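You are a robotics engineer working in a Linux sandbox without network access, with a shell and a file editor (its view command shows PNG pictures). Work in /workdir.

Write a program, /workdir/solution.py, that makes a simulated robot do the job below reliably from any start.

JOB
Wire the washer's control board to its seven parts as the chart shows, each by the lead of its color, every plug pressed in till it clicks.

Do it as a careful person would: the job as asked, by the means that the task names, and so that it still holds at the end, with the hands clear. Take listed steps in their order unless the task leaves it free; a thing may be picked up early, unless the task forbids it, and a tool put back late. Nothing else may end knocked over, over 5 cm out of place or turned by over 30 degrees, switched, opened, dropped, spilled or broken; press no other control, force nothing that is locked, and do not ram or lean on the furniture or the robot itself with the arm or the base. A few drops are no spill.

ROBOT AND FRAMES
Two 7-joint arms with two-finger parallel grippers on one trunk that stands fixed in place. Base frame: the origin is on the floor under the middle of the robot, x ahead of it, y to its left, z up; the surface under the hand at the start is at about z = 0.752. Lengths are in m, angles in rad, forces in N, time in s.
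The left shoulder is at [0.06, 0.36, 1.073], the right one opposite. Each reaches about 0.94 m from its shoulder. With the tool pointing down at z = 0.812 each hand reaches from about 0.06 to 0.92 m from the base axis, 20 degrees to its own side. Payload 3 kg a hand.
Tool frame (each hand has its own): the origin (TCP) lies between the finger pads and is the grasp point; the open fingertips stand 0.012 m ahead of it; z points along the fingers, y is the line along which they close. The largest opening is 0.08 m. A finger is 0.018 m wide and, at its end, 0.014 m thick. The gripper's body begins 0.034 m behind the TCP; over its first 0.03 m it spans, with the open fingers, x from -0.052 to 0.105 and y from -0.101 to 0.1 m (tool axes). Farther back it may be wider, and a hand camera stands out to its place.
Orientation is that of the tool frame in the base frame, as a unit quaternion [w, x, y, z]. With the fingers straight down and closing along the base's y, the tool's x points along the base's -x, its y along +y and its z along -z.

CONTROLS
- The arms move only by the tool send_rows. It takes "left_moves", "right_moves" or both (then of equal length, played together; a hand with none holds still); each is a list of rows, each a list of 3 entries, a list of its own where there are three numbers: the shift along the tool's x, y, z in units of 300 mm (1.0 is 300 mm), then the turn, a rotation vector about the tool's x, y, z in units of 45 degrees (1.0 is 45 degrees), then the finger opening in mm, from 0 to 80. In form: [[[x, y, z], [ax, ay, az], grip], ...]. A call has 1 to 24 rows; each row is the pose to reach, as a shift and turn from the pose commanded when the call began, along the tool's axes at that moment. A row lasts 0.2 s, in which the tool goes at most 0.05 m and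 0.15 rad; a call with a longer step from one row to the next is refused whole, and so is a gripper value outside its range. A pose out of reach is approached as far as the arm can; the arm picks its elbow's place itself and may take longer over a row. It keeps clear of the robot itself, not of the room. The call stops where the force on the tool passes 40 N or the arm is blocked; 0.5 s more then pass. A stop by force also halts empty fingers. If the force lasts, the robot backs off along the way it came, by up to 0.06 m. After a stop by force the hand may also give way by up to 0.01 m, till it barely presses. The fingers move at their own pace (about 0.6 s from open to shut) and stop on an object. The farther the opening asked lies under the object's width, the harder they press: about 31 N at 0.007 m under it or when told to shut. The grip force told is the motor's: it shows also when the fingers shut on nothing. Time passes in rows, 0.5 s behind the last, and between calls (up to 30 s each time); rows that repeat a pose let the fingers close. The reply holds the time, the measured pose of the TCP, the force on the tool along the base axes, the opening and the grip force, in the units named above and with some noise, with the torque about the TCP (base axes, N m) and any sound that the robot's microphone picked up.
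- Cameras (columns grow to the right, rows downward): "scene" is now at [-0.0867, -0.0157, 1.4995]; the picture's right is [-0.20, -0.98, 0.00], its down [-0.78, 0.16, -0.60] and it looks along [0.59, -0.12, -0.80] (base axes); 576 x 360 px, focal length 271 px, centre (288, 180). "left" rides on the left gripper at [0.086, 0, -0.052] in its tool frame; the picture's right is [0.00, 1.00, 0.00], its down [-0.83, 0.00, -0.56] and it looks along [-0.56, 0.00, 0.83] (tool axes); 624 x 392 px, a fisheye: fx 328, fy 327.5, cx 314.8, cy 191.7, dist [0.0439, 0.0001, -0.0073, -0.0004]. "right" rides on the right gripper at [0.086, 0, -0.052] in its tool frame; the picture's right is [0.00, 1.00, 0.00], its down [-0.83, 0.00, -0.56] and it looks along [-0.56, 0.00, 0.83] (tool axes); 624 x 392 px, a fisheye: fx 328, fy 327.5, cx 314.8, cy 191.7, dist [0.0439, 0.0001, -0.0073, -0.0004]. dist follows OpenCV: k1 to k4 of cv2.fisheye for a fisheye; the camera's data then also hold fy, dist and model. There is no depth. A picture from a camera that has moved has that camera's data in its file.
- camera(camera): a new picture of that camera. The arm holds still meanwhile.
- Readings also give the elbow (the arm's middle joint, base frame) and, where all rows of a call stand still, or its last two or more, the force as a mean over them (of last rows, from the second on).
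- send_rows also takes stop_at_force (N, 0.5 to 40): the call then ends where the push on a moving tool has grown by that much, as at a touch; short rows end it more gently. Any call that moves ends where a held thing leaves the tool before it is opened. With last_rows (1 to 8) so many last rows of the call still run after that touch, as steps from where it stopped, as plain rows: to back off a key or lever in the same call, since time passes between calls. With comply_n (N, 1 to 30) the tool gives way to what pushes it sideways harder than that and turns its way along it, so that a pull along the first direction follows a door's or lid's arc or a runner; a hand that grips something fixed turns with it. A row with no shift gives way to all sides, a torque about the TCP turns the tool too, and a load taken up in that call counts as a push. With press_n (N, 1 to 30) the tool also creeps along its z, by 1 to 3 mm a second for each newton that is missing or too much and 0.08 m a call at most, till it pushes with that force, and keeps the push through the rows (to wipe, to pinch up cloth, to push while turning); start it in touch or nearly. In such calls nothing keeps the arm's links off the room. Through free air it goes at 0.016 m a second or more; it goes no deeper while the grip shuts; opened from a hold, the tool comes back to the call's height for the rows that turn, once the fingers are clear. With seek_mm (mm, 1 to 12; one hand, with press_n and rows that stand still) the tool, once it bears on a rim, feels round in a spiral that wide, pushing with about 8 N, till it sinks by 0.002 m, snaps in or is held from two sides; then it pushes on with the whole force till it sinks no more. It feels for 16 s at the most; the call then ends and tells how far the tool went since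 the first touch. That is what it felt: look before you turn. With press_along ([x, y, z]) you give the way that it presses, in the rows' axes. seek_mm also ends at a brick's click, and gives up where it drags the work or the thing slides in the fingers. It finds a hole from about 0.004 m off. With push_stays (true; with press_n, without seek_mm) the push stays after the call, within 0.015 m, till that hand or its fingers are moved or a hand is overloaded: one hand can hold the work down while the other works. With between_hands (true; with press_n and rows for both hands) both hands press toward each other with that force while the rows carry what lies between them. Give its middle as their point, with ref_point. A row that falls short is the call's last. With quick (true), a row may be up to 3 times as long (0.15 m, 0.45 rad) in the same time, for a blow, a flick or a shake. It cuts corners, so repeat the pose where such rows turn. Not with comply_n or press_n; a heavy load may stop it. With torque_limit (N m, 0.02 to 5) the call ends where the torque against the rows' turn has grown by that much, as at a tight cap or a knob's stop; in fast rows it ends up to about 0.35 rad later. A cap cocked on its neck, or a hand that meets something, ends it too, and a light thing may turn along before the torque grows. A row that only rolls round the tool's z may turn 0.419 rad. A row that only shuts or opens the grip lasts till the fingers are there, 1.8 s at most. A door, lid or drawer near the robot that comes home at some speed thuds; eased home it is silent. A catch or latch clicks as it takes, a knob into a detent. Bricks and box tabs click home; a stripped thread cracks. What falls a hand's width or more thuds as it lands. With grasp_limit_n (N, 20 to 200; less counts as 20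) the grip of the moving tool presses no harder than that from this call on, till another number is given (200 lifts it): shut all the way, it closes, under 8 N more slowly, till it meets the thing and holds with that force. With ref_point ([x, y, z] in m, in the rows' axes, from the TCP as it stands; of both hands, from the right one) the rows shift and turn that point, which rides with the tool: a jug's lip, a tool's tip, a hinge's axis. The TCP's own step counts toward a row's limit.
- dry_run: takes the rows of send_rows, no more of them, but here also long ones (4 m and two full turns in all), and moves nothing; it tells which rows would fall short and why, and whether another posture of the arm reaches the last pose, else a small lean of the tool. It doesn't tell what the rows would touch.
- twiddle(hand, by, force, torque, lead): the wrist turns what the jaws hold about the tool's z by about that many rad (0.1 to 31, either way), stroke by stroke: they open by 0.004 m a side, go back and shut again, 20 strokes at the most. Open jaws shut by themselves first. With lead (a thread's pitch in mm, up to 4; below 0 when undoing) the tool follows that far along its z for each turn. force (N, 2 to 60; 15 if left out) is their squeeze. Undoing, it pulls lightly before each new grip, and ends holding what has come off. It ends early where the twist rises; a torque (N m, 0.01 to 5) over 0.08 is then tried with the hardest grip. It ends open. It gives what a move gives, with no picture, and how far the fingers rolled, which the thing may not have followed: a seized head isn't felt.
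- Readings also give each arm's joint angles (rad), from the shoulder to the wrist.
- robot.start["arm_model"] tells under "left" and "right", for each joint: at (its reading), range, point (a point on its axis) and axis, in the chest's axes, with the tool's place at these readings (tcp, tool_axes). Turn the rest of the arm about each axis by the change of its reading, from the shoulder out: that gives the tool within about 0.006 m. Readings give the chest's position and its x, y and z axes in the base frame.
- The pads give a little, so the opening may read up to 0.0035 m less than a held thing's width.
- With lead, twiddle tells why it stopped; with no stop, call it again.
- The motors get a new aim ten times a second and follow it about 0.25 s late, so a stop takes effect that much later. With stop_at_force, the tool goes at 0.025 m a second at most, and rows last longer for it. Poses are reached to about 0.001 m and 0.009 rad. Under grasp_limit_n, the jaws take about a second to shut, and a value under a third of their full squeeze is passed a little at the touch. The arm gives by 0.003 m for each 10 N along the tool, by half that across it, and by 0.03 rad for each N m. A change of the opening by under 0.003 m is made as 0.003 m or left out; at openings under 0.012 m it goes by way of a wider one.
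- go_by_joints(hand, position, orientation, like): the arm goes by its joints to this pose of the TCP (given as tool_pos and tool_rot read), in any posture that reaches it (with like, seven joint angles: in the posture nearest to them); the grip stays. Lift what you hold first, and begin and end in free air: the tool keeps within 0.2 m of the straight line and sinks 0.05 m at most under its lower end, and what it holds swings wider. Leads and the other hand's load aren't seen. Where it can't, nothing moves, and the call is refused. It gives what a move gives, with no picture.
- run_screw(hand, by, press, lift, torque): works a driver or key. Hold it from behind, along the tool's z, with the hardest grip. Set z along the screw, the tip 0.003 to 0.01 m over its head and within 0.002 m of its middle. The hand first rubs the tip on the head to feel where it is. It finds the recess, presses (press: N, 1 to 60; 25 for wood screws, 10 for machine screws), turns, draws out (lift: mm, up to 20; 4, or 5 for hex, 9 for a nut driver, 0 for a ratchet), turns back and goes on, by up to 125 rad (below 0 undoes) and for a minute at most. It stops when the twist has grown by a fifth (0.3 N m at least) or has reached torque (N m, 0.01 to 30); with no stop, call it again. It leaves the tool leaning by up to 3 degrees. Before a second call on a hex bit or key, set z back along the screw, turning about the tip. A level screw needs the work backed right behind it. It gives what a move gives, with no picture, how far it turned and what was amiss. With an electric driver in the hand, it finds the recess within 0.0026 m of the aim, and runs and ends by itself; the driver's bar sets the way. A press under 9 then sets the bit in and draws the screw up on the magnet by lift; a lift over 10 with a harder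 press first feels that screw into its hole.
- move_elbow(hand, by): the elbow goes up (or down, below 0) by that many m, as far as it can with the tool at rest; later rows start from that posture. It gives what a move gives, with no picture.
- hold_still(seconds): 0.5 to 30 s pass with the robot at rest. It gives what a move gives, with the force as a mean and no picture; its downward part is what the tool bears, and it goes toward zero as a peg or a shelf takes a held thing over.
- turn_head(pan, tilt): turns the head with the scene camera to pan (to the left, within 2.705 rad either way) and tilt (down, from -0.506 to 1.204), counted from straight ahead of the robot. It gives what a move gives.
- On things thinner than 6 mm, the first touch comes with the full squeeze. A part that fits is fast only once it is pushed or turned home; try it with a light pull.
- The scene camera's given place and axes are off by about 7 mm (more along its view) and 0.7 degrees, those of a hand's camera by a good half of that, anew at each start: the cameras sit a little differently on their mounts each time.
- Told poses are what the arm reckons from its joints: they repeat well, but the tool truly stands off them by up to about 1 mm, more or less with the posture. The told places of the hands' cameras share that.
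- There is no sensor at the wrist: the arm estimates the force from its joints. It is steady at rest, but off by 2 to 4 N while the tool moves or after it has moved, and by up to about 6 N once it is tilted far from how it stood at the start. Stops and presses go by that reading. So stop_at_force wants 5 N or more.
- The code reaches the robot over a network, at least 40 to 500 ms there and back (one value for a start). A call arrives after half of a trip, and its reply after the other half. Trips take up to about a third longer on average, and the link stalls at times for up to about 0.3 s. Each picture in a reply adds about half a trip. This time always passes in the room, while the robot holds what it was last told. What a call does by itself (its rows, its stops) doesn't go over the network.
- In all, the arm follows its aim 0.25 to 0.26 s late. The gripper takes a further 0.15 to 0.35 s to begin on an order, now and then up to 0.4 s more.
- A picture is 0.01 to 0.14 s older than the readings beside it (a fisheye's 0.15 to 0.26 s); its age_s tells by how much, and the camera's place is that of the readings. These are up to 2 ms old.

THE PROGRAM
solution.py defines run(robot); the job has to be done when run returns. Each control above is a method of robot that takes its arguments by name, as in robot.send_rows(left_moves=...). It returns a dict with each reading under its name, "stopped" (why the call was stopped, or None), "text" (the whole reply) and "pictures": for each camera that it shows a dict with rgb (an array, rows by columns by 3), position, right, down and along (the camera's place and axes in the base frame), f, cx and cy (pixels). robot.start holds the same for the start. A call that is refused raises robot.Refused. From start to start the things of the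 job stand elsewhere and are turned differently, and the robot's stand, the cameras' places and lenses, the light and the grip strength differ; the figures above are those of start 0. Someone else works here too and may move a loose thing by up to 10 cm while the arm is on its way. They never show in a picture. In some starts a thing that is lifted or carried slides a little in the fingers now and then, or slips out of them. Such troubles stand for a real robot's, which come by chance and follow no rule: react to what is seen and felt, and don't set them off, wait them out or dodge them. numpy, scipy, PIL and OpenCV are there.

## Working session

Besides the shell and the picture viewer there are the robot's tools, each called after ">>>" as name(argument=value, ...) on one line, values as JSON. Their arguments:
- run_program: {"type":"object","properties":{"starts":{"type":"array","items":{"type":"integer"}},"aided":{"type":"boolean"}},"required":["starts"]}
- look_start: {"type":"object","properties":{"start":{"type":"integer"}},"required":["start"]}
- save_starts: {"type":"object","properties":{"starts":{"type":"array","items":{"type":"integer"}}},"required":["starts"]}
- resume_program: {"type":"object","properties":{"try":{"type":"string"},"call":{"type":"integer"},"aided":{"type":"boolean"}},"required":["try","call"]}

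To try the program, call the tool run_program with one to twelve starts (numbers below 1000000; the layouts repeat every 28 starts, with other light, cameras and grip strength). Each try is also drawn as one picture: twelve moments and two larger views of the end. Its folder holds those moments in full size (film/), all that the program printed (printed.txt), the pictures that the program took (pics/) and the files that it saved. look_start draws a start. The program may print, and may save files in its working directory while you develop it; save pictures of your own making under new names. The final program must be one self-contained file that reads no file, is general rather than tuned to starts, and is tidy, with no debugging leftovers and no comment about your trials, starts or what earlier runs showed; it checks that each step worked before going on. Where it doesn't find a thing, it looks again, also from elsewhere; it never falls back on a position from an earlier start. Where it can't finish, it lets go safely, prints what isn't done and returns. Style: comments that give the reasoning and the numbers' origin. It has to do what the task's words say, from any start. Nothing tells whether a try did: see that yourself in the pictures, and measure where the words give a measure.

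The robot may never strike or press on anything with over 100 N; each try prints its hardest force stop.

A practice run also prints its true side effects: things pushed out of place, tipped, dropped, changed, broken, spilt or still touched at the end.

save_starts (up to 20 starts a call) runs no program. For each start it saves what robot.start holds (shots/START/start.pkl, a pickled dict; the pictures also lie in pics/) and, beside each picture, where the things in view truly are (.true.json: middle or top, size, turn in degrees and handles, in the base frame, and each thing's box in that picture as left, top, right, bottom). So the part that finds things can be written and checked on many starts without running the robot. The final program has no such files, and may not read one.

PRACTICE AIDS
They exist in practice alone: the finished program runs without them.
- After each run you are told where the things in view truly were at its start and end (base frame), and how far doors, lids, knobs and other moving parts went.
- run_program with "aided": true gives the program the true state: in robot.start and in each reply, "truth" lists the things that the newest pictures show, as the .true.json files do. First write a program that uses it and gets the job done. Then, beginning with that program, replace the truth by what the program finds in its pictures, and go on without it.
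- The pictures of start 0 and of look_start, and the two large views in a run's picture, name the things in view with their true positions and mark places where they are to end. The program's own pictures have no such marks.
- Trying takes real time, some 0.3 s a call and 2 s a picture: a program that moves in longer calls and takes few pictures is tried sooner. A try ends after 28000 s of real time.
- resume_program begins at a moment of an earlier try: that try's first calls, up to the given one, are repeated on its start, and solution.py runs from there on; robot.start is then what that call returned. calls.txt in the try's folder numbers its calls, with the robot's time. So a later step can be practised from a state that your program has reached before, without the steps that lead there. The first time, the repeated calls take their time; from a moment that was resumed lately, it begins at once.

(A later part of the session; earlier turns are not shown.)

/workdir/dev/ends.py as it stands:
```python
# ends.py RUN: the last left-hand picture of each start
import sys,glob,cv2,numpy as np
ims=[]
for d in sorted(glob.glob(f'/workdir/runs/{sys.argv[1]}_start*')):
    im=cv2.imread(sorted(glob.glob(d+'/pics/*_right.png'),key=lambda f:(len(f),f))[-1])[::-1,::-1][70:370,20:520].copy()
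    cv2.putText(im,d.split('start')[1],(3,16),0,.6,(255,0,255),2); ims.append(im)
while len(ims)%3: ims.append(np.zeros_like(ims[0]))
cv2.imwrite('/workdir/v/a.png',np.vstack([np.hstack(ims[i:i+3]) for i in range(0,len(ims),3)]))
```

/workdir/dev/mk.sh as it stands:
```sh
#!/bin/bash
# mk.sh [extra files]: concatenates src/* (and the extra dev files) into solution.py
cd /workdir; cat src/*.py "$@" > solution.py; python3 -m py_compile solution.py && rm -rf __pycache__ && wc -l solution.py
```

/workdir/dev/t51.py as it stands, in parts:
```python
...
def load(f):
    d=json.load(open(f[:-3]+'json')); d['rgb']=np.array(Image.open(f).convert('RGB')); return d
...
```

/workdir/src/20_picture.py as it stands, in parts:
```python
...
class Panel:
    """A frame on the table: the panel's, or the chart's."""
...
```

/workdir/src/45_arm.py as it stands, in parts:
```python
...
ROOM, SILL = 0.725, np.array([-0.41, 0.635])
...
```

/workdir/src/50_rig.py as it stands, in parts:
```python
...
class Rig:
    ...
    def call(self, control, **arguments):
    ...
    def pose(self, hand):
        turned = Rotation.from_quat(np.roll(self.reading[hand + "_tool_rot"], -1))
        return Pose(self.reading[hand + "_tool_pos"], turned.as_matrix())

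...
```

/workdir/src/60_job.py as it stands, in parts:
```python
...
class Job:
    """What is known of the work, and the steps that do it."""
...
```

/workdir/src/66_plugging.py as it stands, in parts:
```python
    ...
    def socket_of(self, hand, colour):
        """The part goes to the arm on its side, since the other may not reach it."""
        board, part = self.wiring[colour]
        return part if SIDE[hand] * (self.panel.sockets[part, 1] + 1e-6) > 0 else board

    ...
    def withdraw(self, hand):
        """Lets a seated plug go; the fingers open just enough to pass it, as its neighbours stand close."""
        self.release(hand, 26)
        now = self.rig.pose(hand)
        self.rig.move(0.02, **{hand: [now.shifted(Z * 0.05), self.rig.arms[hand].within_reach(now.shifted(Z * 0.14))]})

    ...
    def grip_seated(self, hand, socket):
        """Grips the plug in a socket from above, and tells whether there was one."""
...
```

View /workdir/v/a.png

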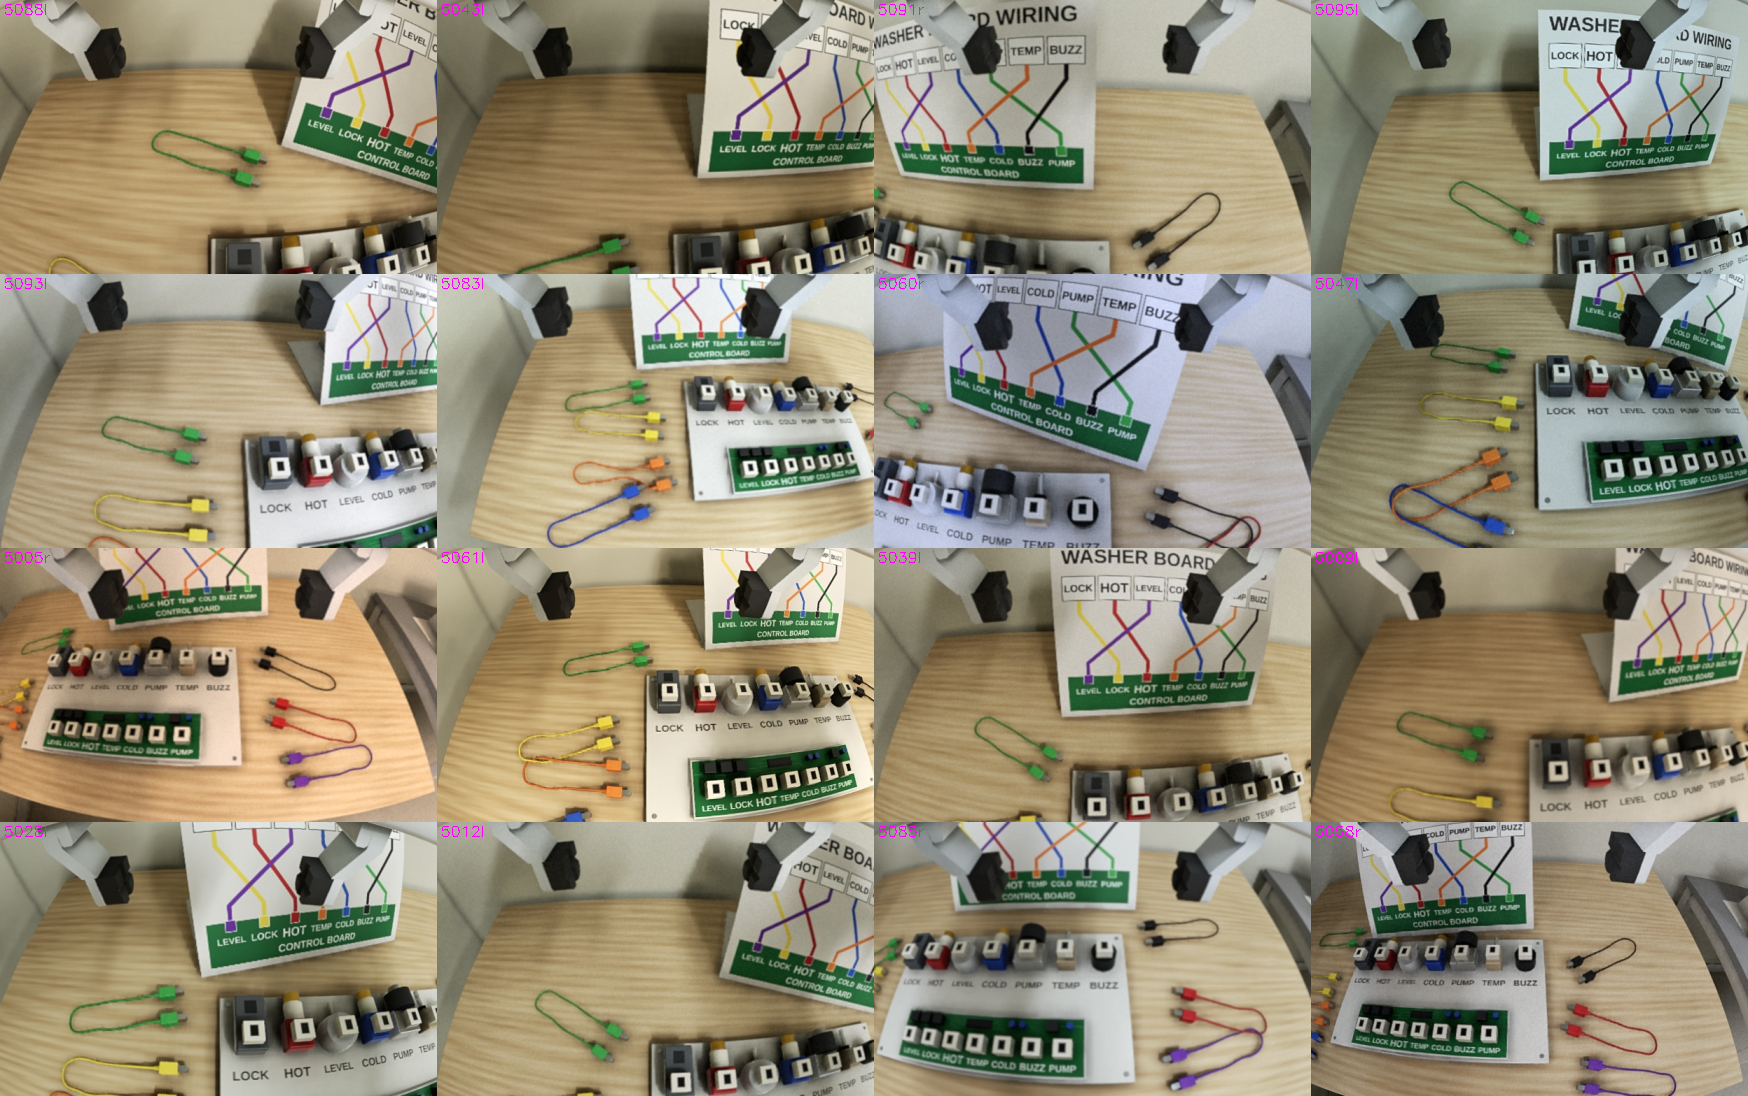

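>>> run_program(starts=[3026,5088,5043,5093,5060,5047,5005,5061,5015,5028,5085,5058])

```text
start 3026: the program ran to its end; ended at 1593 s after 762 calls; force stops 0; side effects: none; picture: runs/045_start3026/film.png
truly, at the start (base frame, m): yellow lead middle [0.604, 0.376, 0.743]; yellow plug middle [0.573, 0.277, 0.748], turned -95.0 degrees; yellow plug middle [0.615, 0.273, 0.748], turned -93.0 degrees; red lead middle [0.602, -0.466, 0.744]; red plug middle [0.546, -0.378, 0.748], turned -28.0 degrees; red plug middle [0.586, -0.364, 0.748], turned -69.0 degrees; purple lead middle [0.376, -0.392, 0.743]; purple plug middle [0.4, -0.291, 0.748], turned -115.0 degrees; purple plug middle [0.438, -0.309, 0.748], turned -84.0 degrees; blue lead middle [0.445, 0.348, 0.744]; blue plug middle [0.396, 0.261, 0.748], turned -113.0 degrees; blue plug middle [0.433, 0.241, 0.748], turned -106.0 degrees; green lead middle [0.768, 0.325, 0.743]; green plug middle [0.721, 0.233, 0.748], turned -104.0 degrees; green plug middle [0.761, 0.222, 0.748], turned -108.0 degrees; orange lead middle [0.474, 0.338, 0.744]
truly, at the end (base frame, m): yellow lead middle [0.6, 0.056, 0.814]; yellow plug middle [0.66, 0.136, 0.804], turned 0.0 degrees; yellow plug middle [0.505, 0.034, 0.784], turned -180.0 degrees; red lead middle [0.599, 0.006, 0.805]; red plug middle [0.505, -0.008, 0.784], turned -1.0 degrees; red plug middle [0.66, 0.074, 0.804], turned -179.0 degrees; purple lead middle [0.596, 0.082, 0.83]; purple plug middle [0.66, 0.012, 0.804], turned 180.0 degrees; purple plug middle [0.505, 0.076, 0.784], turned 0.0 degrees; blue lead middle [0.594, -0.11, 0.829]; blue plug middle [0.66, -0.05, 0.804], turned 0.0 degrees; blue plug middle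 [0.505, -0.092, 0.784], turned -180.0 degrees; green lead middle [0.576, -0.114, 0.801]; green plug middle [0.505, -0.176, 0.784], turned 180.0 degrees; green plug middle [0.66, -0.112, 0.804], turned 0.0 degrees; orange lead middle [0.564, -0.133, 0.823]
All seven leads are plugged in.
Steps that failed on the way: 0. Plugs that slipped from the fingers: 0. Bumps and snags: 0.

start 5088: the program ran to its end; ended at 1706 s after 1045 calls; force stops 0; side effects: none; picture: runs/045_start5088/film.png
truly, at the start (base frame, m): yellow lead middle [0.542, 0.398, 0.743]; yellow plug middle [0.495, 0.306, 0.748], turned -105.0 degrees; yellow plug middle [0.536, 0.295, 0.748], turned -103.0 degrees; red lead middle [0.494, -0.414, 0.744]; red plug middle [0.435, -0.328, 0.748], turned -56.0 degrees; red plug middle [0.474, -0.312, 0.748], turned -67.0 degrees; purple lead middle [0.307, -0.409, 0.743]; purple plug middle [0.326, -0.307, 0.748], turned -113.0 degrees; purple plug middle [0.365, -0.323, 0.748], turned -109.0 degrees; blue lead middle [0.376, 0.394, 0.744]; blue plug middle [0.318, 0.314, 0.748], turned -122.0 degrees; blue plug middle [0.349, 0.29, 0.748], turned -115.0 degrees; green lead middle [0.767, 0.259, 0.743]; green plug middle [0.71, 0.172, 0.748], turned -110.0 degrees; green plug middle [0.749, 0.157, 0.748], turned -114.0 degrees; orange lead middle [0.405, 0.375, 0.744]
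truly, at the end (base frame, m): yellow lead middle [0.5, 0.106, 0.813]; yellow plug middle [0.56, 0.186, 0.804], turned 0.0 degrees; yellow plug middle [0.405, 0.084, 0.784], turned -179.0 degrees; red lead middle [0.499, 0.048, 0.824]; red plug middle [0.56, 0.124, 0.804], turned 0.0 degrees; red plug middle [0.405, 0.042, 0.784], turned -180.0 degrees; purple lead middle [0.497, 0.132, 0.831]; purple plug middle [0.56, 0.062, 0.804], turned 180.0 degrees; purple plug middle [0.405, 0.126, 0.784], turned 0.0 degrees; blue lead middle [0.48, 0.01, 0.804]; blue plug middle [0.405, -0.042, 0.784], turned -180.0 degrees; blue plug middle [0.56, 0.0, 0.804], turned 0.0 degrees; green lead middle [0.476, -0.062, 0.803]; green plug middle [0.405, -0.126, 0.784], turned -180.0 degrees; green plug middle [0.56, -0.062, 0.804], turned 0.0 degrees; orange lead middle [0.463, -0.084, 0.825]
All seven leads are plugged in.
Steps that failed on the way: 7. Plugs that slipped from the fingers: 0. Bumps and snags: 0.

start 5043: the program ran to its end; ended at 1303 s after 793 calls; force stops 0; side effects: none; picture: runs/045_start5043/film.png
truly, at the start (base frame, m): yellow lead middle [0.501, 0.349, 0.744]; yellow plug middle [0.483, 0.244, 0.748], turned 166.0 degrees; yellow plug middle [0.52, 0.25, 0.748], turned -120.0 degrees; red lead middle [0.466, -0.429, 0.743]; red plug middle [0.424, -0.334, 0.748], turned -80.0 degrees; red plug middle [0.465, -0.325, 0.748], turned -81.0 degrees; purple lead middle [0.336, -0.434, 0.743]; purple plug middle [0.331, -0.331, 0.748], turned -99.0 degrees; purple plug middle [0.372, -0.337, 0.748], turned -96.0 degrees; blue lead middle [0.281, 0.331, 0.743]; blue plug middle [0.293, 0.228, 0.748], turned -80.0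 degrees; blue plug middle [0.333, 0.241, 0.748], turned -73.0 degrees; green lead middle [0.556, 0.341, 0.744]; green plug middle [0.571, 0.238, 0.748], turned -56.0 degrees; green plug middle [0.61, 0.253, 0.748], turned -30.0 degrees; orange lead middle [0.435, 0.347, 0.743]
truly, at the end (base frame, m): yellow lead middle [0.499, 0.057, 0.809]; yellow plug middle [0.56, 0.136, 0.804], turned 0.0 degrees; yellow plug middle [0.405, 0.034, 0.784], turned 180.0 degrees; red lead middle [0.466, 0.065, 0.825]; red plug middle [0.56, 0.074, 0.804], turned -180.0 degrees; red plug middle [0.405, -0.008, 0.784], turned 0.0 degrees; purple lead middle [0.497, 0.08, 0.838]; purple plug middle [0.56, 0.012, 0.804], turned -180.0 degrees; purple plug middle [0.405, 0.076, 0.784], turned 0.0 degrees; blue lead middle [0.491, -0.106, 0.807]; blue plug middle [0.56, -0.05, 0.804], turned 0.0 degrees; blue plug middle [0.405, -0.092, 0.784], turned 180.0 degrees; green lead middle [0.478, -0.112, 0.805]; green plug middle [0.405, -0.176, 0.784], turned -180.0 degrees; green plug middle [0.56, -0.112, 0.804], turned 0.0 degrees; orange lead middle [0.501, -0.09, 0.811]
All seven leads are plugged in.
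Steps that failed on the way: 0. Plugs that slipped from the fingers: 0. Bumps and snags: 0.

start 5093: the program ran to its end; ended at 1285 s after 789 calls; force stops 0; side effects: none; picture: runs/045_start5093/film.png
truly, at the start (base frame, m): yellow lead middle [0.554, 0.388, 0.743]; yellow plug middle [0.528, 0.288, 0.748], turned -92.0 degrees; yellow plug middle [0.57, 0.286, 0.748], turned -90.0 degrees; red lead middle [0.558, -0.401, 0.743]; red plug middle [0.51, -0.308, 0.748], turned -77.0 degrees; red plug middle [0.551, -0.297, 0.748], turned -78.0 degrees; purple lead middle [0.447, -0.372, 0.743]; purple plug middle [0.423, -0.271, 0.748], turned -89.0 degrees; purple plug middle [0.465, -0.27, 0.748], turned -85.0 degrees; blue lead middle [0.34, 0.366, 0.743]; blue plug middle [0.347, 0.263, 0.748], turned -78.0 degrees; blue plug middle [0.388, 0.274, 0.748], turned -74.0 degrees; green lead middle [0.691, 0.407, 0.743]; green plug middle [0.643, 0.314, 0.748], turned -104.0 degrees; green plug middle [0.684, 0.303, 0.748], turned -108.0 degrees; orange lead middle [0.479, 0.389, 0.743]
truly, at the end (base frame, m): yellow lead middle [0.517, 0.163, 0.816]; yellow plug middle [0.455, 0.084, 0.784], turned -180.0 degrees; yellow plug middle [0.61, 0.186, 0.804], turned -1.0 degrees; red lead middle [0.55, 0.056, 0.805]; red plug middle [0.455, 0.042, 0.784], turned 0.0 degrees; red plug middle [0.61, 0.124, 0.804], turned 180.0 degrees; purple lead middle [0.547, 0.131, 0.836]; purple plug middle [0.61, 0.062, 0.804], turned 180.0 degrees; purple plug middle [0.455, 0.126, 0.784], turned 0.0 degrees; blue lead middle [0.545, -0.061, 0.824]; blue plug middle [0.61, 0.0, 0.804], turned 0.0 degrees; blue plug middle [0.455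, -0.042, 0.784], turned -180.0 degrees; green lead middle [0.527, -0.062, 0.803]; green plug middle [0.455, -0.126, 0.784], turned 180.0 degrees; green plug middle [0.61, -0.062, 0.804], turned 0.0 degrees; orange lead middle [0.552, -0.041, 0.808]
All seven leads are plugged in.
Steps that failed on the way: 0. Plugs that slipped from the fingers: 0. Bumps and snags: 0.

start 5060: the program ran to its end; ended at 2014 s after 1073 calls; force stops 0; side effects: none; picture: runs/045_start5060/film.png
truly, at the start (base frame, m): yellow lead middle [0.542, 0.398, 0.743]; yellow plug middle [0.495, 0.305, 0.748], turned -105.0 degrees; yellow plug middle [0.536, 0.294, 0.748], turned -103.0 degrees; red lead middle [0.494, -0.414, 0.744]; red plug middle [0.435, -0.328, 0.748], turned -56.0 degrees; red plug middle [0.474, -0.312, 0.748], turned -67.0 degrees; purple lead middle [0.307, -0.409, 0.743]; purple plug middle [0.326, -0.307, 0.748], turned -113.0 degrees; purple plug middle [0.365, -0.323, 0.748], turned -109.0 degrees; blue lead middle [0.376, 0.394, 0.744]; blue plug middle [0.318, 0.314, 0.748], turned -122.0 degrees; blue plug middle [0.349, 0.29, 0.748], turned -115.0 degrees; green lead middle [0.767, 0.259, 0.743]; green plug middle [0.71, 0.172, 0.748], turned -110.0 degrees; green plug middle [0.749, 0.156, 0.748], turned -114.0 degrees; orange lead middle [0.405, 0.374, 0.744]
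truly, at the end (base frame, m): yellow lead middle [0.5, 0.105, 0.811]; yellow plug middle [0.56, 0.186, 0.804], turned 1.0 degrees; yellow plug middle [0.405, 0.084, 0.784], turned -179.0 degrees; red lead middle [0.486, 0.075, 0.802]; red plug middle [0.405, 0.042, 0.784], turned 180.0 degrees; red plug middle [0.56, 0.124, 0.804], turned 180.0 degrees; purple lead middle [0.497, 0.132, 0.828]; purple plug middle [0.56, 0.062, 0.804], turned 180.0 degrees; purple plug middle [0.405, 0.126, 0.784], turned 0.0 degrees; blue lead middle [0.494, -0.06, 0.817]; blue plug middle [0.56, 0.0, 0.804], turned 0.0 degrees; blue plug middle [0.405, -0.042, 0.784], turned 180.0 degrees; green lead middle [0.478, -0.064, 0.798]; green plug middle [0.405, -0.126, 0.784], turned -180.0 degrees; green plug middle [0.56, -0.062, 0.804], turned -1.0 degrees; orange lead middle [0.494, -0.074, 0.836]
All seven leads are plugged in.
Steps that failed on the way: 9. Plugs that slipped from the fingers: 0. Bumps and snags: 0.

start 5047: the program ran to its end; ended at 1447 s after 789 calls; force stops 0; side effects: none; picture: runs/045_start5047/film.png
truly, at the start (base frame, m): yellow lead middle [0.73, 0.367, 0.743]; yellow plug middle [0.69, 0.271, 0.748], turned -100.0 degrees; yellow plug middle [0.732, 0.263, 0.748], turned -98.0 degrees; red lead middle [0.651, -0.404, 0.743]; red plug middle [0.619, -0.305, 0.748], turned -86.0 degrees; red plug middle [0.661, -0.3, 0.748], turned -87.0 degrees; purple lead middle [0.507, -0.261, 0.743]; purple plug middle [0.489, -0.159, 0.748], turned -92.0 degrees; purple plug middle [0.531, -0.16, 0.748], turned -89.0 degrees; blue lead middle [0.549, 0.376, 0.745]; blue plug middle [0.498, 0.285, 0.748], turned -103.0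 degrees; blue plug middle [0.535, 0.274, 0.748], turned -107.0 degrees; green lead middle [0.869, 0.384, 0.743]; green plug middle [0.816, 0.295, 0.748], turned -108.0 degrees; green plug middle [0.856, 0.281, 0.748], turned -112.0 degrees; orange lead middle [0.575, 0.369, 0.745]
truly, at the end (base frame, m): yellow lead middle [0.698, 0.111, 0.806]; yellow plug middle [0.76, 0.186, 0.804], turned 1.0 degrees; yellow plug middle [0.605, 0.084, 0.784], turned -180.0 degrees; red lead middle [0.665, 0.115, 0.828]; red plug middle [0.76, 0.124, 0.804], turned 179.0 degrees; red plug middle [0.605, 0.042, 0.784], turned 0.0 degrees; purple lead middle [0.675, 0.06, 0.811]; purple plug middle [0.605, 0.126, 0.784], turned 0.0 degrees; purple plug middle [0.76, 0.062, 0.804], turned 180.0 degrees; blue lead middle [0.693, -0.06, 0.817]; blue plug middle [0.76, 0.0, 0.804], turned 1.0 degrees; blue plug middle [0.605, -0.042, 0.784], turned -180.0 degrees; green lead middle [0.678, -0.064, 0.801]; green plug middle [0.605, -0.126, 0.784], turned -179.0 degrees; green plug middle [0.76, -0.062, 0.804], turned 0.0 degrees; orange lead middle [0.663, -0.085, 0.825]
All seven leads are plugged in.
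Steps that failed on the way: 2. Plugs that slipped from the fingers: 0. Bumps and snags: 0.

start 5005: the program ran to its end; ended at 1332 s after 790 calls; force stops 0; side effects: none; picture: runs/045_start5005/film.png
truly, at the start (base frame, m): yellow lead middle [0.582, 0.285, 0.744]; yellow plug middle [0.588, 0.186, 0.748], turned -51.0 degrees; yellow plug middle [0.627, 0.189, 0.748], turned 17.0 degrees; red lead middle [0.53, -0.493, 0.743]; red plug middle [0.541, -0.39, 0.748], turned -110.0 degrees; red plug middle [0.581, -0.403, 0.748], turned -111.0 degrees; purple lead middle [0.46, -0.515, 0.743]; purple plug middle [0.427, -0.416, 0.748], turned -83.0 degrees; purple plug middle [0.468, -0.411, 0.748], turned -80.0 degrees; blue lead middle [0.411, 0.313, 0.743]; blue plug middle [0.426, 0.21, 0.748], turned -73.0 degrees; blue plug middle [0.466, 0.224, 0.748], turned -69.0 degrees; green lead middle [0.768, 0.234, 0.743]; green plug middle [0.765, 0.13, 0.748], turned -79.0 degrees; green plug middle [0.806, 0.137, 0.748], turned -83.0 degrees; orange lead middle [0.532, 0.269, 0.744]
truly, at the end (base frame, m): yellow lead middle [0.564, 0.065, 0.823]; yellow plug middle [0.505, -0.016, 0.784], turned -180.0 degrees; yellow plug middle [0.66, 0.086, 0.804], turned 0.0 degrees; red lead middle [0.599, -0.043, 0.803]; red plug middle [0.505, -0.058, 0.784], turned 0.0 degrees; red plug middle [0.66, 0.024, 0.804], turned -180.0 degrees; purple lead middle [0.57, -0.042, 0.823]; purple plug middle [0.505, 0.026, 0.784], turned 0.0 degrees; purple plug middle [0.66, -0.038, 0.804], turned -180.0 degrees; blue lead middle [0.594, -0.157, 0.812]; blue plug middle [0.66, -0.1, 0.804], turned -1.0 degrees; blue plug middle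 [0.505, -0.142, 0.784], turned 180.0 degrees; green lead middle [0.596, -0.229, 0.814]; green plug middle [0.66, -0.162, 0.804], turned 0.0 degrees; green plug middle [0.505, -0.226, 0.784], turned 180.0 degrees; orange lead middle [0.566, -0.185, 0.815]
All seven leads are plugged in.
Steps that failed on the way: 0. Plugs that slipped from the fingers: 0. Bumps and snags: 0.

start 5061: the program ran to its end; ended at 1312 s after 768 calls; force stops 0; side effects: none; picture: runs/045_start5061/film.png
truly, at the start (base frame, m): yellow lead middle [0.582, 0.285, 0.744]; yellow plug middle [0.589, 0.186, 0.748], turned -51.0 degrees; yellow plug middle [0.627, 0.189, 0.748], turned 17.0 degrees; red lead middle [0.53, -0.494, 0.743]; red plug middle [0.541, -0.39, 0.748], turned -110.0 degrees; red plug middle [0.581, -0.403, 0.748], turned -111.0 degrees; purple lead middle [0.46, -0.515, 0.743]; purple plug middle [0.426, -0.416, 0.748], turned -83.0 degrees; purple plug middle [0.468, -0.411, 0.748], turned -80.0 degrees; blue lead middle [0.411, 0.313, 0.743]; blue plug middle [0.426, 0.21, 0.748], turned -73.0 degrees; blue plug middle [0.466, 0.224, 0.748], turned -69.0 degrees; green lead middle [0.768, 0.234, 0.743]; green plug middle [0.765, 0.13, 0.748], turned -79.0 degrees; green plug middle [0.806, 0.137, 0.748], turned -83.0 degrees; orange lead middle [0.532, 0.269, 0.744]
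truly, at the end (base frame, m): yellow lead middle [0.564, 0.065, 0.82]; yellow plug middle [0.505, -0.016, 0.784], turned -180.0 degrees; yellow plug middle [0.66, 0.086, 0.804], turned 0.0 degrees; red lead middle [0.598, -0.043, 0.803]; red plug middle [0.505, -0.058, 0.784], turned 0.0 degrees; red plug middle [0.66, 0.024, 0.804], turned -180.0 degrees; purple lead middle [0.569, -0.042, 0.822]; purple plug middle [0.505, 0.026, 0.784], turned 0.0 degrees; purple plug middle [0.66, -0.038, 0.804], turned 180.0 degrees; blue lead middle [0.594, -0.161, 0.82]; blue plug middle [0.66, -0.1, 0.804], turned 0.0 degrees; blue plug middle [0.505, -0.142, 0.784], turned 180.0 degrees; green lead middle [0.578, -0.164, 0.801]; green plug middle [0.505, -0.226, 0.784], turned -180.0 degrees; green plug middle [0.66, -0.162, 0.804], turned 0.0 degrees; orange lead middle [0.563, -0.185, 0.825]
All seven leads are plugged in.
Steps that failed on the way: 0. Plugs that slipped from the fingers: 0. Bumps and snags: 0.

start 5015: the program ran to its end; ended at 1414 s after 832 calls; force stops 0; side effects: none; picture: runs/045_start5015/film.png
truly, at the start (base frame, m): yellow lead middle [0.501, 0.349, 0.744]; yellow plug middle [0.483, 0.244, 0.748], turned 166.0 degrees; yellow plug middle [0.52, 0.25, 0.748], turned -120.0 degrees; red lead middle [0.466, -0.429, 0.743]; red plug middle [0.424, -0.334, 0.748], turned -80.0 degrees; red plug middle [0.465, -0.325, 0.748], turned -81.0 degrees; purple lead middle [0.336, -0.434, 0.743]; purple plug middle [0.331, -0.331, 0.748], turned -99.0 degrees; purple plug middle [0.372, -0.337, 0.748], turned -96.0 degrees; blue lead middle [0.281, 0.331, 0.743]; blue plug middle [0.293, 0.228, 0.748], turned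 -80.0 degrees; blue plug middle [0.333, 0.241, 0.748], turned -73.0 degrees; green lead middle [0.556, 0.341, 0.744]; green plug middle [0.571, 0.238, 0.748], turned -56.0 degrees; green plug middle [0.61, 0.253, 0.748], turned -30.0 degrees; orange lead middle [0.435, 0.347, 0.743]
truly, at the end (base frame, m): yellow lead middle [0.502, 0.055, 0.816]; yellow plug middle [0.56, 0.136, 0.804], turned 0.0 degrees; yellow plug middle [0.405, 0.034, 0.784], turned -180.0 degrees; red lead middle [0.501, 0.006, 0.805]; red plug middle [0.405, -0.008, 0.785], turned 0.0 degrees; red plug middle [0.56, 0.074, 0.804], turned 180.0 degrees; purple lead middle [0.495, 0.082, 0.83]; purple plug middle [0.56, 0.012, 0.804], turned -180.0 degrees; purple plug middle [0.405, 0.076, 0.784], turned 0.0 degrees; blue lead middle [0.477, -0.062, 0.802]; blue plug middle [0.56, -0.05, 0.804], turned 0.0 degrees; blue plug middle [0.405, -0.092, 0.784], turned 0.0 degrees; green lead middle [0.476, -0.113, 0.802]; green plug middle [0.405, -0.176, 0.784], turned -180.0 degrees; green plug middle [0.56, -0.112, 0.804], turned -1.0 degrees; orange lead middle [0.502, -0.09, 0.811]
All seven leads are plugged in.
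Steps that failed on the way: 2. Plugs that slipped from the fingers: 0. Bumps and snags: 0.

start 5028: the program ran to its end; ended at 1391 s after 754 calls; force stops 0; side effects: none; picture: runs/045_start5028/film.png
truly, at the start (base frame, m): yellow lead middle [0.6, 0.285, 0.743]; yellow plug middle [0.58, 0.183, 0.748], turned -89.0 degrees; yellow plug middle [0.622, 0.184, 0.748], turned -87.0 degrees; red lead middle [0.61, -0.51, 0.743]; red plug middle [0.553, -0.424, 0.748], turned -71.0 degrees; red plug middle [0.592, -0.408, 0.748], turned -72.0 degrees; purple lead middle [0.415, -0.454, 0.743]; purple plug middle [0.388, -0.354, 0.748], turned -87.0 degrees; purple plug middle [0.43, -0.351, 0.748], turned -84.0 degrees; blue lead middle [0.443, 0.296, 0.743]; blue plug middle [0.408, 0.198, 0.748], turned -100.0 degrees; blue plug middle [0.449, 0.192, 0.748], turned -97.0 degrees; green lead middle [0.695, 0.293, 0.743]; green plug middle [0.692, 0.189, 0.748], turned -78.0 degrees; green plug middle [0.733, 0.196, 0.748], turned -83.0 degrees; orange lead middle [0.534, 0.305, 0.743]
truly, at the end (base frame, m): yellow lead middle [0.599, 0.007, 0.81]; yellow plug middle [0.66, 0.086, 0.804], turned 0.0 degrees; yellow plug middle [0.505, -0.016, 0.784], turned 180.0 degrees; red lead middle [0.565, 0.015, 0.828]; red plug middle [0.66, 0.024, 0.804], turned 180.0 degrees; red plug middle [0.505, -0.058, 0.784], turned 0.0 degrees; purple lead middle [0.571, -0.042, 0.819]; purple plug middle [0.505, 0.026, 0.784], turned 0.0 degrees; purple plug middle [0.66, -0.038, 0.804], turned -180.0 degrees; blue lead middle [0.593, -0.16, 0.822]; blue plug middle [0.66, -0.1, 0.804], turned 0.0 degrees; blue plug middle [0.505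, -0.142, 0.784], turned 180.0 degrees; green lead middle [0.576, -0.162, 0.804]; green plug middle [0.505, -0.226, 0.784], turned -180.0 degrees; green plug middle [0.66, -0.162, 0.804], turned 0.0 degrees; orange lead middle [0.602, -0.14, 0.811]
All seven leads are plugged in.
Steps that failed on the way: 0. Plugs that slipped from the fingers: 0. Bumps and snags: 0.

start 5085: the program ran to its end; ended at 1697 s after 969 calls; force stops 0; side effects: none; picture: runs/045_start5085/film.png
truly, at the start (base frame, m): yellow lead middle [0.572, 0.305, 0.744]; yellow plug middle [0.544, 0.205, 0.748], turned -71.0 degrees; yellow plug middle [0.586, 0.203, 0.748], turned -95.0 degrees; red lead middle [0.497, -0.516, 0.744]; red plug middle [0.507, -0.414, 0.748], turned -107.0 degrees; red plug middle [0.547, -0.424, 0.748], turned -127.0 degrees; purple lead middle [0.442, -0.489, 0.744]; purple plug middle [0.401, -0.393, 0.748], turned 133.0 degrees; purple plug middle [0.442, -0.385, 0.748], turned -170.0 degrees; blue lead middle [0.377, 0.272, 0.743]; blue plug middle [0.368, 0.169, 0.748], turned -86.0 degrees; blue plug middle [0.41, 0.173, 0.748], turned -83.0 degrees; green lead middle [0.612, 0.288, 0.744]; green plug middle [0.634, 0.186, 0.748], turned -117.0 degrees; green plug middle [0.672, 0.204, 0.748], turned -147.0 degrees; orange lead middle [0.477, 0.304, 0.743]
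truly, at the end (base frame, m): yellow lead middle [0.517, 0.061, 0.814]; yellow plug middle [0.455, -0.016, 0.784], turned -180.0 degrees; yellow plug middle [0.61, 0.086, 0.804], turned 0.0 degrees; red lead middle [0.546, -0.015, 0.802]; red plug middle [0.61, 0.024, 0.804], turned 0.0 degrees; red plug middle [0.455, -0.058, 0.784], turned 0.0 degrees; purple lead middle [0.548, 0.004, 0.803]; purple plug middle [0.455, 0.026, 0.784], turned 0.0 degrees; purple plug middle [0.61, -0.038, 0.804], turned 0.0 degrees; blue lead middle [0.53, -0.09, 0.802]; blue plug middle [0.455, -0.142, 0.784], turned -180.0 degrees; blue plug middle [0.61, -0.1, 0.804], turned -1.0 degrees; green lead middle [0.546, -0.232, 0.835]; green plug middle [0.61, -0.162, 0.804], turned 0.0 degrees; green plug middle [0.455, -0.226, 0.784], turned 180.0 degrees; orange lead middle [0.513, -0.184, 0.819]
All seven leads are plugged in.
Steps that failed on the way: 1. Plugs that slipped from the fingers: 0. Bumps and snags: 0.

start 5058: the program ran to its end; ended at 1460 s after 860 calls; force stops 0; side effects: none; picture: runs/045_start5058/film.png
truly, at the start (base frame, m): yellow lead middle [0.553, 0.286, 0.743]; yellow plug middle [0.529, 0.185, 0.748], turned -91.0 degrees; yellow plug middle [0.571, 0.184, 0.748], turned -89.0 degrees; red lead middle [0.45, -0.468, 0.743]; red plug middle [0.469, -0.366, 0.748], turned -114.0 degrees; red plug middle [0.508, -0.382, 0.748], turned -115.0 degrees; purple lead middle [0.36, -0.49, 0.743]; purple plug middle [0.363, -0.386, 0.748], turned -103.0 degrees; purple plug middle [0.404, -0.396, 0.748], turned -100.0 degrees; blue lead middle [0.414, 0.275, 0.743]; blue plug middle [0.372, 0.18, 0.748], turned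 -104.0 degrees; blue plug middle [0.414, 0.171, 0.748], turned -101.0 degrees; green lead middle [0.702, 0.271, 0.743]; green plug middle [0.678, 0.17, 0.748], turned -90.0 degrees; green plug middle [0.72, 0.169, 0.748], turned -95.0 degrees; orange lead middle [0.473, 0.272, 0.743]
truly, at the end (base frame, m): yellow lead middle [0.515, 0.063, 0.821]; yellow plug middle [0.455, -0.016, 0.784], turned -180.0 degrees; yellow plug middle [0.61, 0.086, 0.804], turned 0.0 degrees; red lead middle [0.549, -0.044, 0.804]; red plug middle [0.455, -0.058, 0.784], turned 0.0 degrees; red plug middle [0.61, 0.024, 0.804], turned -180.0 degrees; purple lead middle [0.519, -0.042, 0.824]; purple plug middle [0.455, 0.026, 0.784], turned 0.0 degrees; purple plug middle [0.61, -0.038, 0.804], turned -180.0 degrees; blue lead middle [0.544, -0.16, 0.822]; blue plug middle [0.61, -0.1, 0.804], turned 0.0 degrees; blue plug middle [0.455, -0.142, 0.784], turned 180.0 degrees; green lead middle [0.529, -0.168, 0.8]; green plug middle [0.455, -0.226, 0.784], turned -180.0 degrees; green plug middle [0.61, -0.162, 0.804], turned 0.0 degrees; orange lead middle [0.514, -0.185, 0.821]
All seven leads are plugged in.
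Steps that failed on the way: 0. Plugs that slipped from the fingers: 0. Bumps and snags: 0.
```

```bash
cd /workdir; cp solution.py keep/solution045.py; cp -r src keep/src045; python3 dev/ends.py 045; head -30 runs/045_start5015/calls.txt | cut -c1-200
```

```text
1 1.1 s go_by_joints
2 3.1 s send_rows
3 4.9 s send_rows
4 5.0 s camera
5 8.4 s send_rows
6 8.5 s camera
7 10.1 s go_by_joints
8 11.7 s send_rows
9 11.7 s camera
10 14.4 s send_rows
11 14.5 s camera
12 19.0 s send_rows
13 19.1 s camera
14 20.2 s go_by_joints
15 22.0 s send_rows
16 22.1 s camera
17 25.2 s send_rows
18 25.3 s camera
19 27.9 s send_rows
20 28.0 s camera
21 30.7 s send_rows
22 30.8 s camera
23 31.8 s go_by_joints
24 33.4 s send_rows
25 33.4 s camera
26 35.1 s send_rows
27 36.0 s go_by_joints
28 38.5 s send_rows
29 40.3 s send_rows
30 40.4 s camera
```

View /workdir/v/a.png

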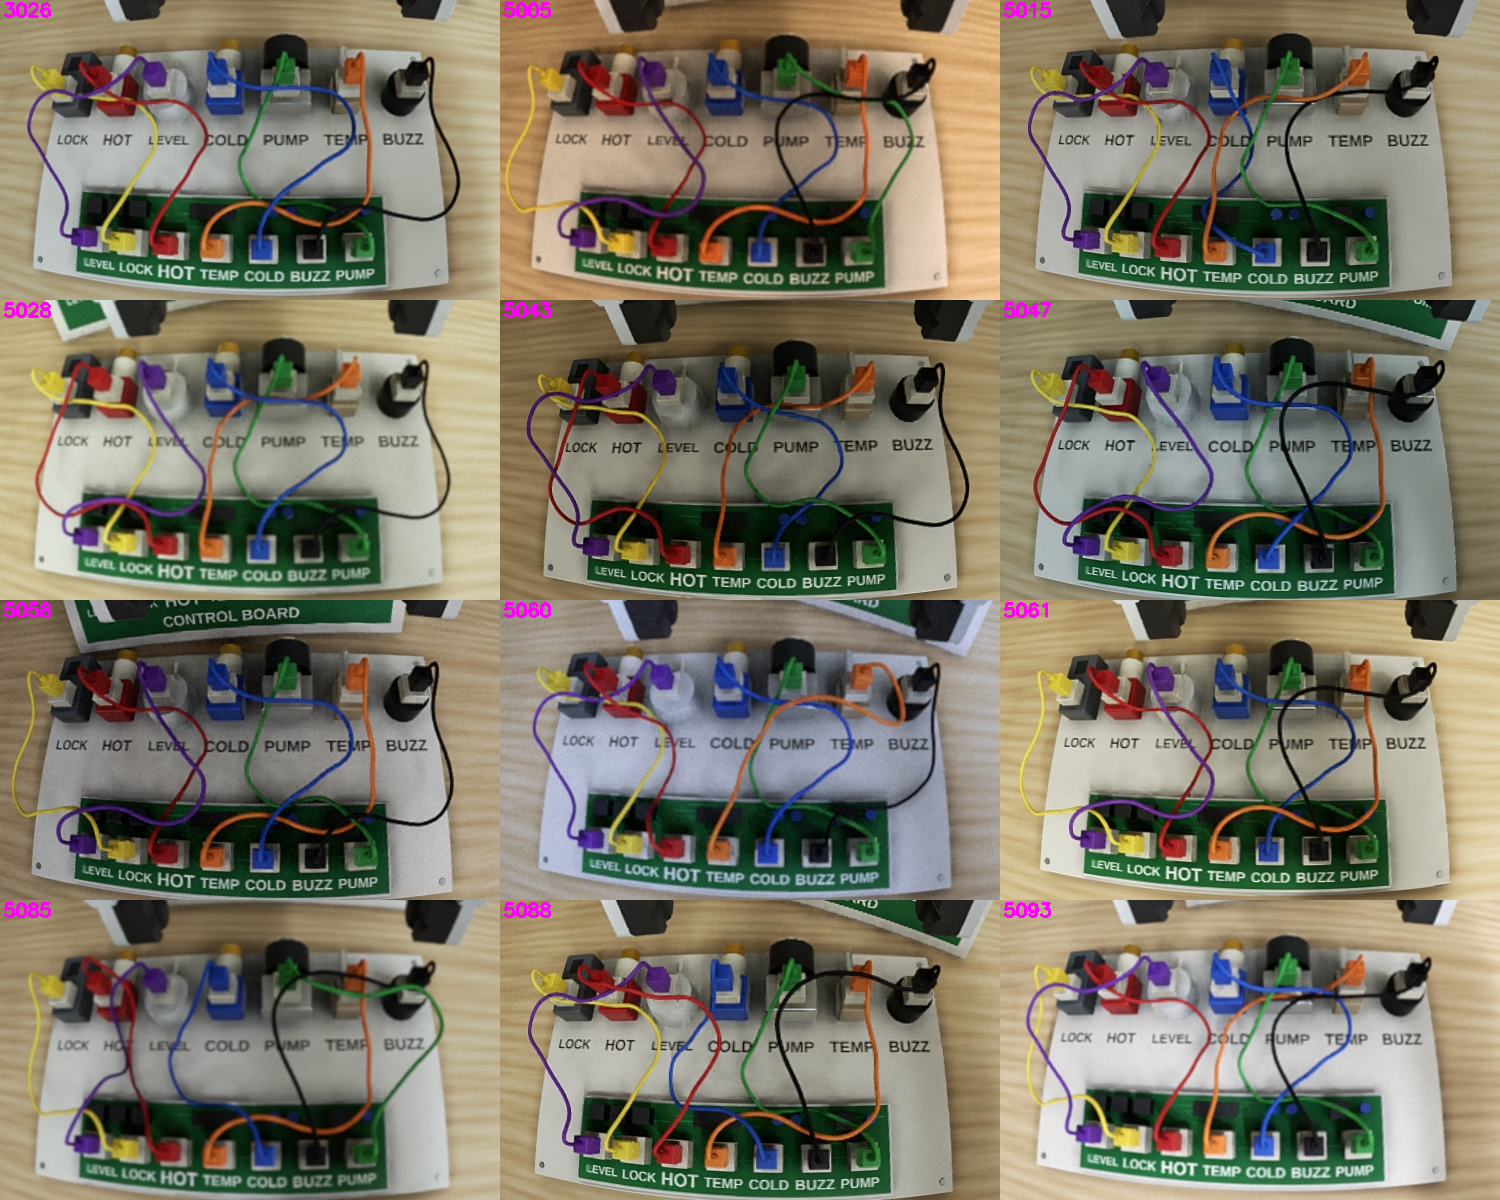

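```bash
cd /workdir && head -c 900 shots/5015/pics/000_scene.true.json; echo; tail -3 runs/045_start5015/calls.txt; cat dev/rebuild.py | head -40
```

```text
{"time_s": 0.0, "things": [{"name": "yellow lead", "centre": [0.501, 0.349, 0.744], "corners": [[0.52, 0.275, 0.748], [0.518, 0.408, 0.747], [0.485, 0.409, 0.745], [0.484, 0.269, 0.748]], "top_z": 0.748, "box": [146, 162, 189, 176]}, {"name": "yellow plug", "centre": [0.483, 0.244, 0.748], "size": [0.016, 0.016, 0.037], "yaw": 166.0, "tilt": 90, "foot_top_z": [0.74, 0.756], "box": [189, 167, 202, 173]}, {"name": "yellow plug", "centre": [0.52, 0.25, 0.748], "size": [0.016, 0.016, 0.037], "yaw": -120.0, "tilt": 90, "foot_top_z": [0.74, 0.756], "box": [188, 158, 201, 165]}, {"name": "red lead", "centre": [0.466, -0.429, 0.743], "corners": [[0.465, -0.494, 0.742], [0.498, -0.481, 0.742], [0.47, -0.349, 0.748], [0.429, -0.358, 0.748]], "top_z": 0.748, "box": [364, 146, 403, 164]}, {"name": "red plug", "centre": [0.424, -0.334, 0.748], "size": [0.016, 0.016, 0.037], "yaw": -80.0, "tilt": 90, 
830 1410.3 s send_rows
831 1411.3 s send_rows
832 1413.9 s send_rows
# rebuild.py RUN: the survey of a clean run, from its pictures
exec(open('/workdir/dev/off.py').read()); sys.path.insert(0,'/workdir/dev')
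from tp import index
def rebuild(run):
    I=index(run); fs=[f for _,_,f in I]; k=next(i for i,f in enumerate(fs) if 'right' in f.split('/')[-1])
    files={'left':fs[k-8:k],'right':fs[k:k+8]}
    def pic(f,*a):
        p=Picture(raw(f),*a); p.hide_pads(tool_of(p),.08); return p
    panel,_=find_panel(pic(fs[k-9])); views={h:[pic(f) for f in files[h]] for h in HANDS}
    panel,mount=calibrate(views,panel); white={h:white_of(views[h][4],panel) for h in HANDS}
    wiring,chart=read_chart(pic(fs[k+8],mount['left'],white['left']),panel)
    S=dict(panel=panel.values,chart=chart.values,wiring=wiring,mount=mount,white=white,bare={h:[v.data for v in views[h][:3]] for h in HANDS},arm_model=pickle.load(open('/workdir/shots/0/start.pkl','rb'))['arm_model'])
    pickle.dump(S,open(f'/workdir/dev/state_{run}.pkl','wb')); return S
if __name__=='__main__':
    for r in sys.argv[1:]: S=rebuild(r); print(S['panel'],S['chart'],S['wiring'])
```

```bash
cd /workdir && python3 dev/rebuild.py 045_start5015 && python3 - <<'EOF'
import pickle
S=pickle.load(open('/workdir/dev/state_045_start5015.pkl','rb'))
open('/workdir/dev/e22.py','w').write(f'''
# pull test: is every plug latched?
def run(robot):
    j=Job(robot); rig=j.rig; j.panel=Panel(*{S['panel'].tolist()}); j.chart=Panel(*{S['chart'].tolist()}); j.wiring={S['wiring']}
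    for hand,arm in rig.arms.items(): arm.limit,arm.sill=ROOM+arm.side*j.panel.origin[1],SILL+j.panel.origin[:2]
    print([(t['name'],t['centre'],t.get('foot_top_z'),t.get('tilt')) for t in robot.camera(camera='scene').get('truth',[]) if 'plug' in t['name']])
    for colour in ('red','orange','black'):
        for hand in ('right','left'):
            s=j.socket_of(hand,colour); ok=j.grip_seated(hand,s); g=rig.pose(hand); log=[]
            for k in range(14):
                r=rig.call('send_rows',**{{hand+'_moves':[[[0,0,-0.001/0.3],[0,0,0],0]]*3}})
                log.append((round(1000*float(rig.pose(hand).place[2]-g.place[2]),1),round(r[hand+'_wrist_force'][2])))
                if r.get('heard'): break
            print(colour,s,ok,log,r.get('heard')); j.withdraw(hand)
''')
EOF
dev/mk.sh dev/e22.py
```

```text
[ 0.4048 -0.0505  0.7391 -0.0007] [ 0.7557 -0.0771  0.74   -0.0076] {'red': (2, 8), 'orange': (3, 12), 'yellow': (1, 7), 'green': (6, 11), 'blue': (4, 10), 'purple': (0, 9), 'black': (5, 13)}
1580 solution.py
```

>>> resume_program(try="045_start5015", call=832, aided=true)

```text
start 5015: the program ran to its end; ended at 1641 s after 133 calls; force stops 0; side effects: none; picture: runs/046_start5015/film.png
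truly, at the start (base frame, m): yellow lead middle [0.501, 0.349, 0.744]; yellow plug middle [0.483, 0.244, 0.748], turned 166.0 degrees; yellow plug middle [0.52, 0.25, 0.748], turned -120.0 degrees; red lead middle [0.466, -0.429, 0.743]; red plug middle [0.424, -0.334, 0.748], turned -80.0 degrees; red plug middle [0.465, -0.325, 0.748], turned -81.0 degrees; purple lead middle [0.336, -0.434, 0.743]; purple plug middle [0.331, -0.331, 0.748], turned -99.0 degrees; purple plug middle [0.372, -0.337, 0.748], turned -96.0 degrees; blue lead middle [0.281, 0.331, 0.743]; blue plug middle [0.293, 0.228, 0.748], turned -80.0 degrees; blue plug middle [0.333, 0.241, 0.748], turned -73.0 degrees; green lead middle [0.556, 0.341, 0.744]; green plug middle [0.571, 0.238, 0.748], turned -56.0 degrees; green plug middle [0.61, 0.253, 0.748], turned -30.0 degrees; orange lead middle [0.435, 0.347, 0.743]
truly, at the end (base frame, m): yellow lead middle [0.502, 0.056, 0.814]; yellow plug middle [0.56, 0.136, 0.804], turned 1.0 degrees; yellow plug middle [0.405, 0.034, 0.784], turned -180.0 degrees; red lead middle [0.493, 0.013, 0.8]; red plug middle [0.405, -0.007, 0.793], turned -1.0 degrees; red plug middle [0.557, 0.074, 0.813], turned -180.0 degrees; purple lead middle [0.496, 0.083, 0.829]; purple plug middle [0.56, 0.012, 0.804], turned 180.0 degrees; purple plug middle [0.405, 0.076, 0.784], turned 0.0 degrees; blue lead middle [0.481, -0.064, 0.794]; blue plug middle [0.56, -0.05, 0.804], turned 0.0 degrees; blue plug middle [0.405, -0.092, 0.784], turned 0.0 degrees; green lead middle [0.476, -0.113, 0.802]; green plug middle [0.405, -0.176, 0.784], turned -180.0 degrees; green plug middle [0.56, -0.112, 0.804], turned -1.0 degrees; orange lead middle [0.503,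 -0.097, 0.802]
[('yellow plug', [0.56, 0.136, 0.804], [0.785, 0.822], 0), ('yellow plug', [0.405, 0.034, 0.784], [0.765, 0.803], 2), ('red plug', [0.405, -0.008, 0.785], [0.766, 0.804], 2), ('red plug', [0.56, 0.074, 0.804], [0.785, 0.822], 1), ('purple plug', [0.56, 0.012, 0.804], [0.785, 0.822], 1), ('purple plug', [0.405, 0.076, 0.784], [0.765, 0.802], 1), ('blue plug', [0.56, -0.05, 0.804], [0.785, 0.822], 0), ('blue plug', [0.405, -0.092, 0.784], [0.765, 0.802], 0), ('green plug', [0.405, -0.176, 0.784], [0.765, 0.802], 0), ('green plug', [0.56, -0.112, 0.804], [0.785, 0.822], 0)]
red 2 True [(0.0, 1), (0.0, -2), (0.0, -5), (0.0, -9), (0.0, -12), (0.1, -16), (3.0, -12), (6.5, -4), (6.6, -7), (9.1, -3)] pop
red 8 True [(0.0, -1), (0.0, -5), (0.0, -8), (2.1, -8), (2.3, -8), (2.3, -12), (7.1, -4), (7.9, -3), (9.9, 2)] pop
orange 12 True [(0.0, 1), (0.0, -2), (0.0, -5), (0.0, -8), (1.9, -8), (3.4, -8), (3.4, -9), (6.9, -2), (7.3, -3), (8.0, -4), (10.3, -1)] pop
orange 3 True [(0.0, 5), (0.0, 2), (0.0, 0), (0.0, -3), (0.1, -4), (0.3, -6), (1.0, -7), (1.4, -8), (2.1, -8), (2.3, -8), (3.8, -8), (9.4, -2)] pop
black 13 True [(0.0, -1), (0.0, -5), (0.0, -8), (2.6, -7), (2.7, -8), (2.8, -11), (6.5, -5), (8.2, -3), (9.5, -2)] pop
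black 5 True [(0.0, 2), (0.0, -1), (0.1, -6), (0.1, -8), (0.1, -11), (2.4, -8), (2.8, -8), (2.8, -11), (7.8, -5), (10.5, -2)] pop
```

```bash
cd /workdir && dev/mk.sh && cmp solution.py keep/solution045.py && echo restored
```

```text
1566 solution.py
restored
```

```bash
cd /workdir && cmp solution.py keep/solution045.py && echo identical; awk 'length>120' solution.py | wc -l; grep -n -E "open\(|pickle|truth|debug|trial|np\.load|imwrite|imread" solution.py; grep -n -i -E "#.*\b(run|runs|start [0-9])\b" solution.py; grep -n "print(" solution.py
```

```text
identical
0
1128:                # a cable that runs that way too.
1556:        print("Stopped:", trouble)
1558:        print("Not done: no lead is plugged in.")
1560:        print("Not done: these leads are not plugged in at both ends:", ", ".join(job.open_leads()))
1562:        print("Not sure that every plug still sits fast.")
1564:        print("All seven leads are plugged in.")
1565:    print(f"Steps that failed on the way: {job.setbacks}. Plugs that slipped from the fingers: {job.slips}. "
```

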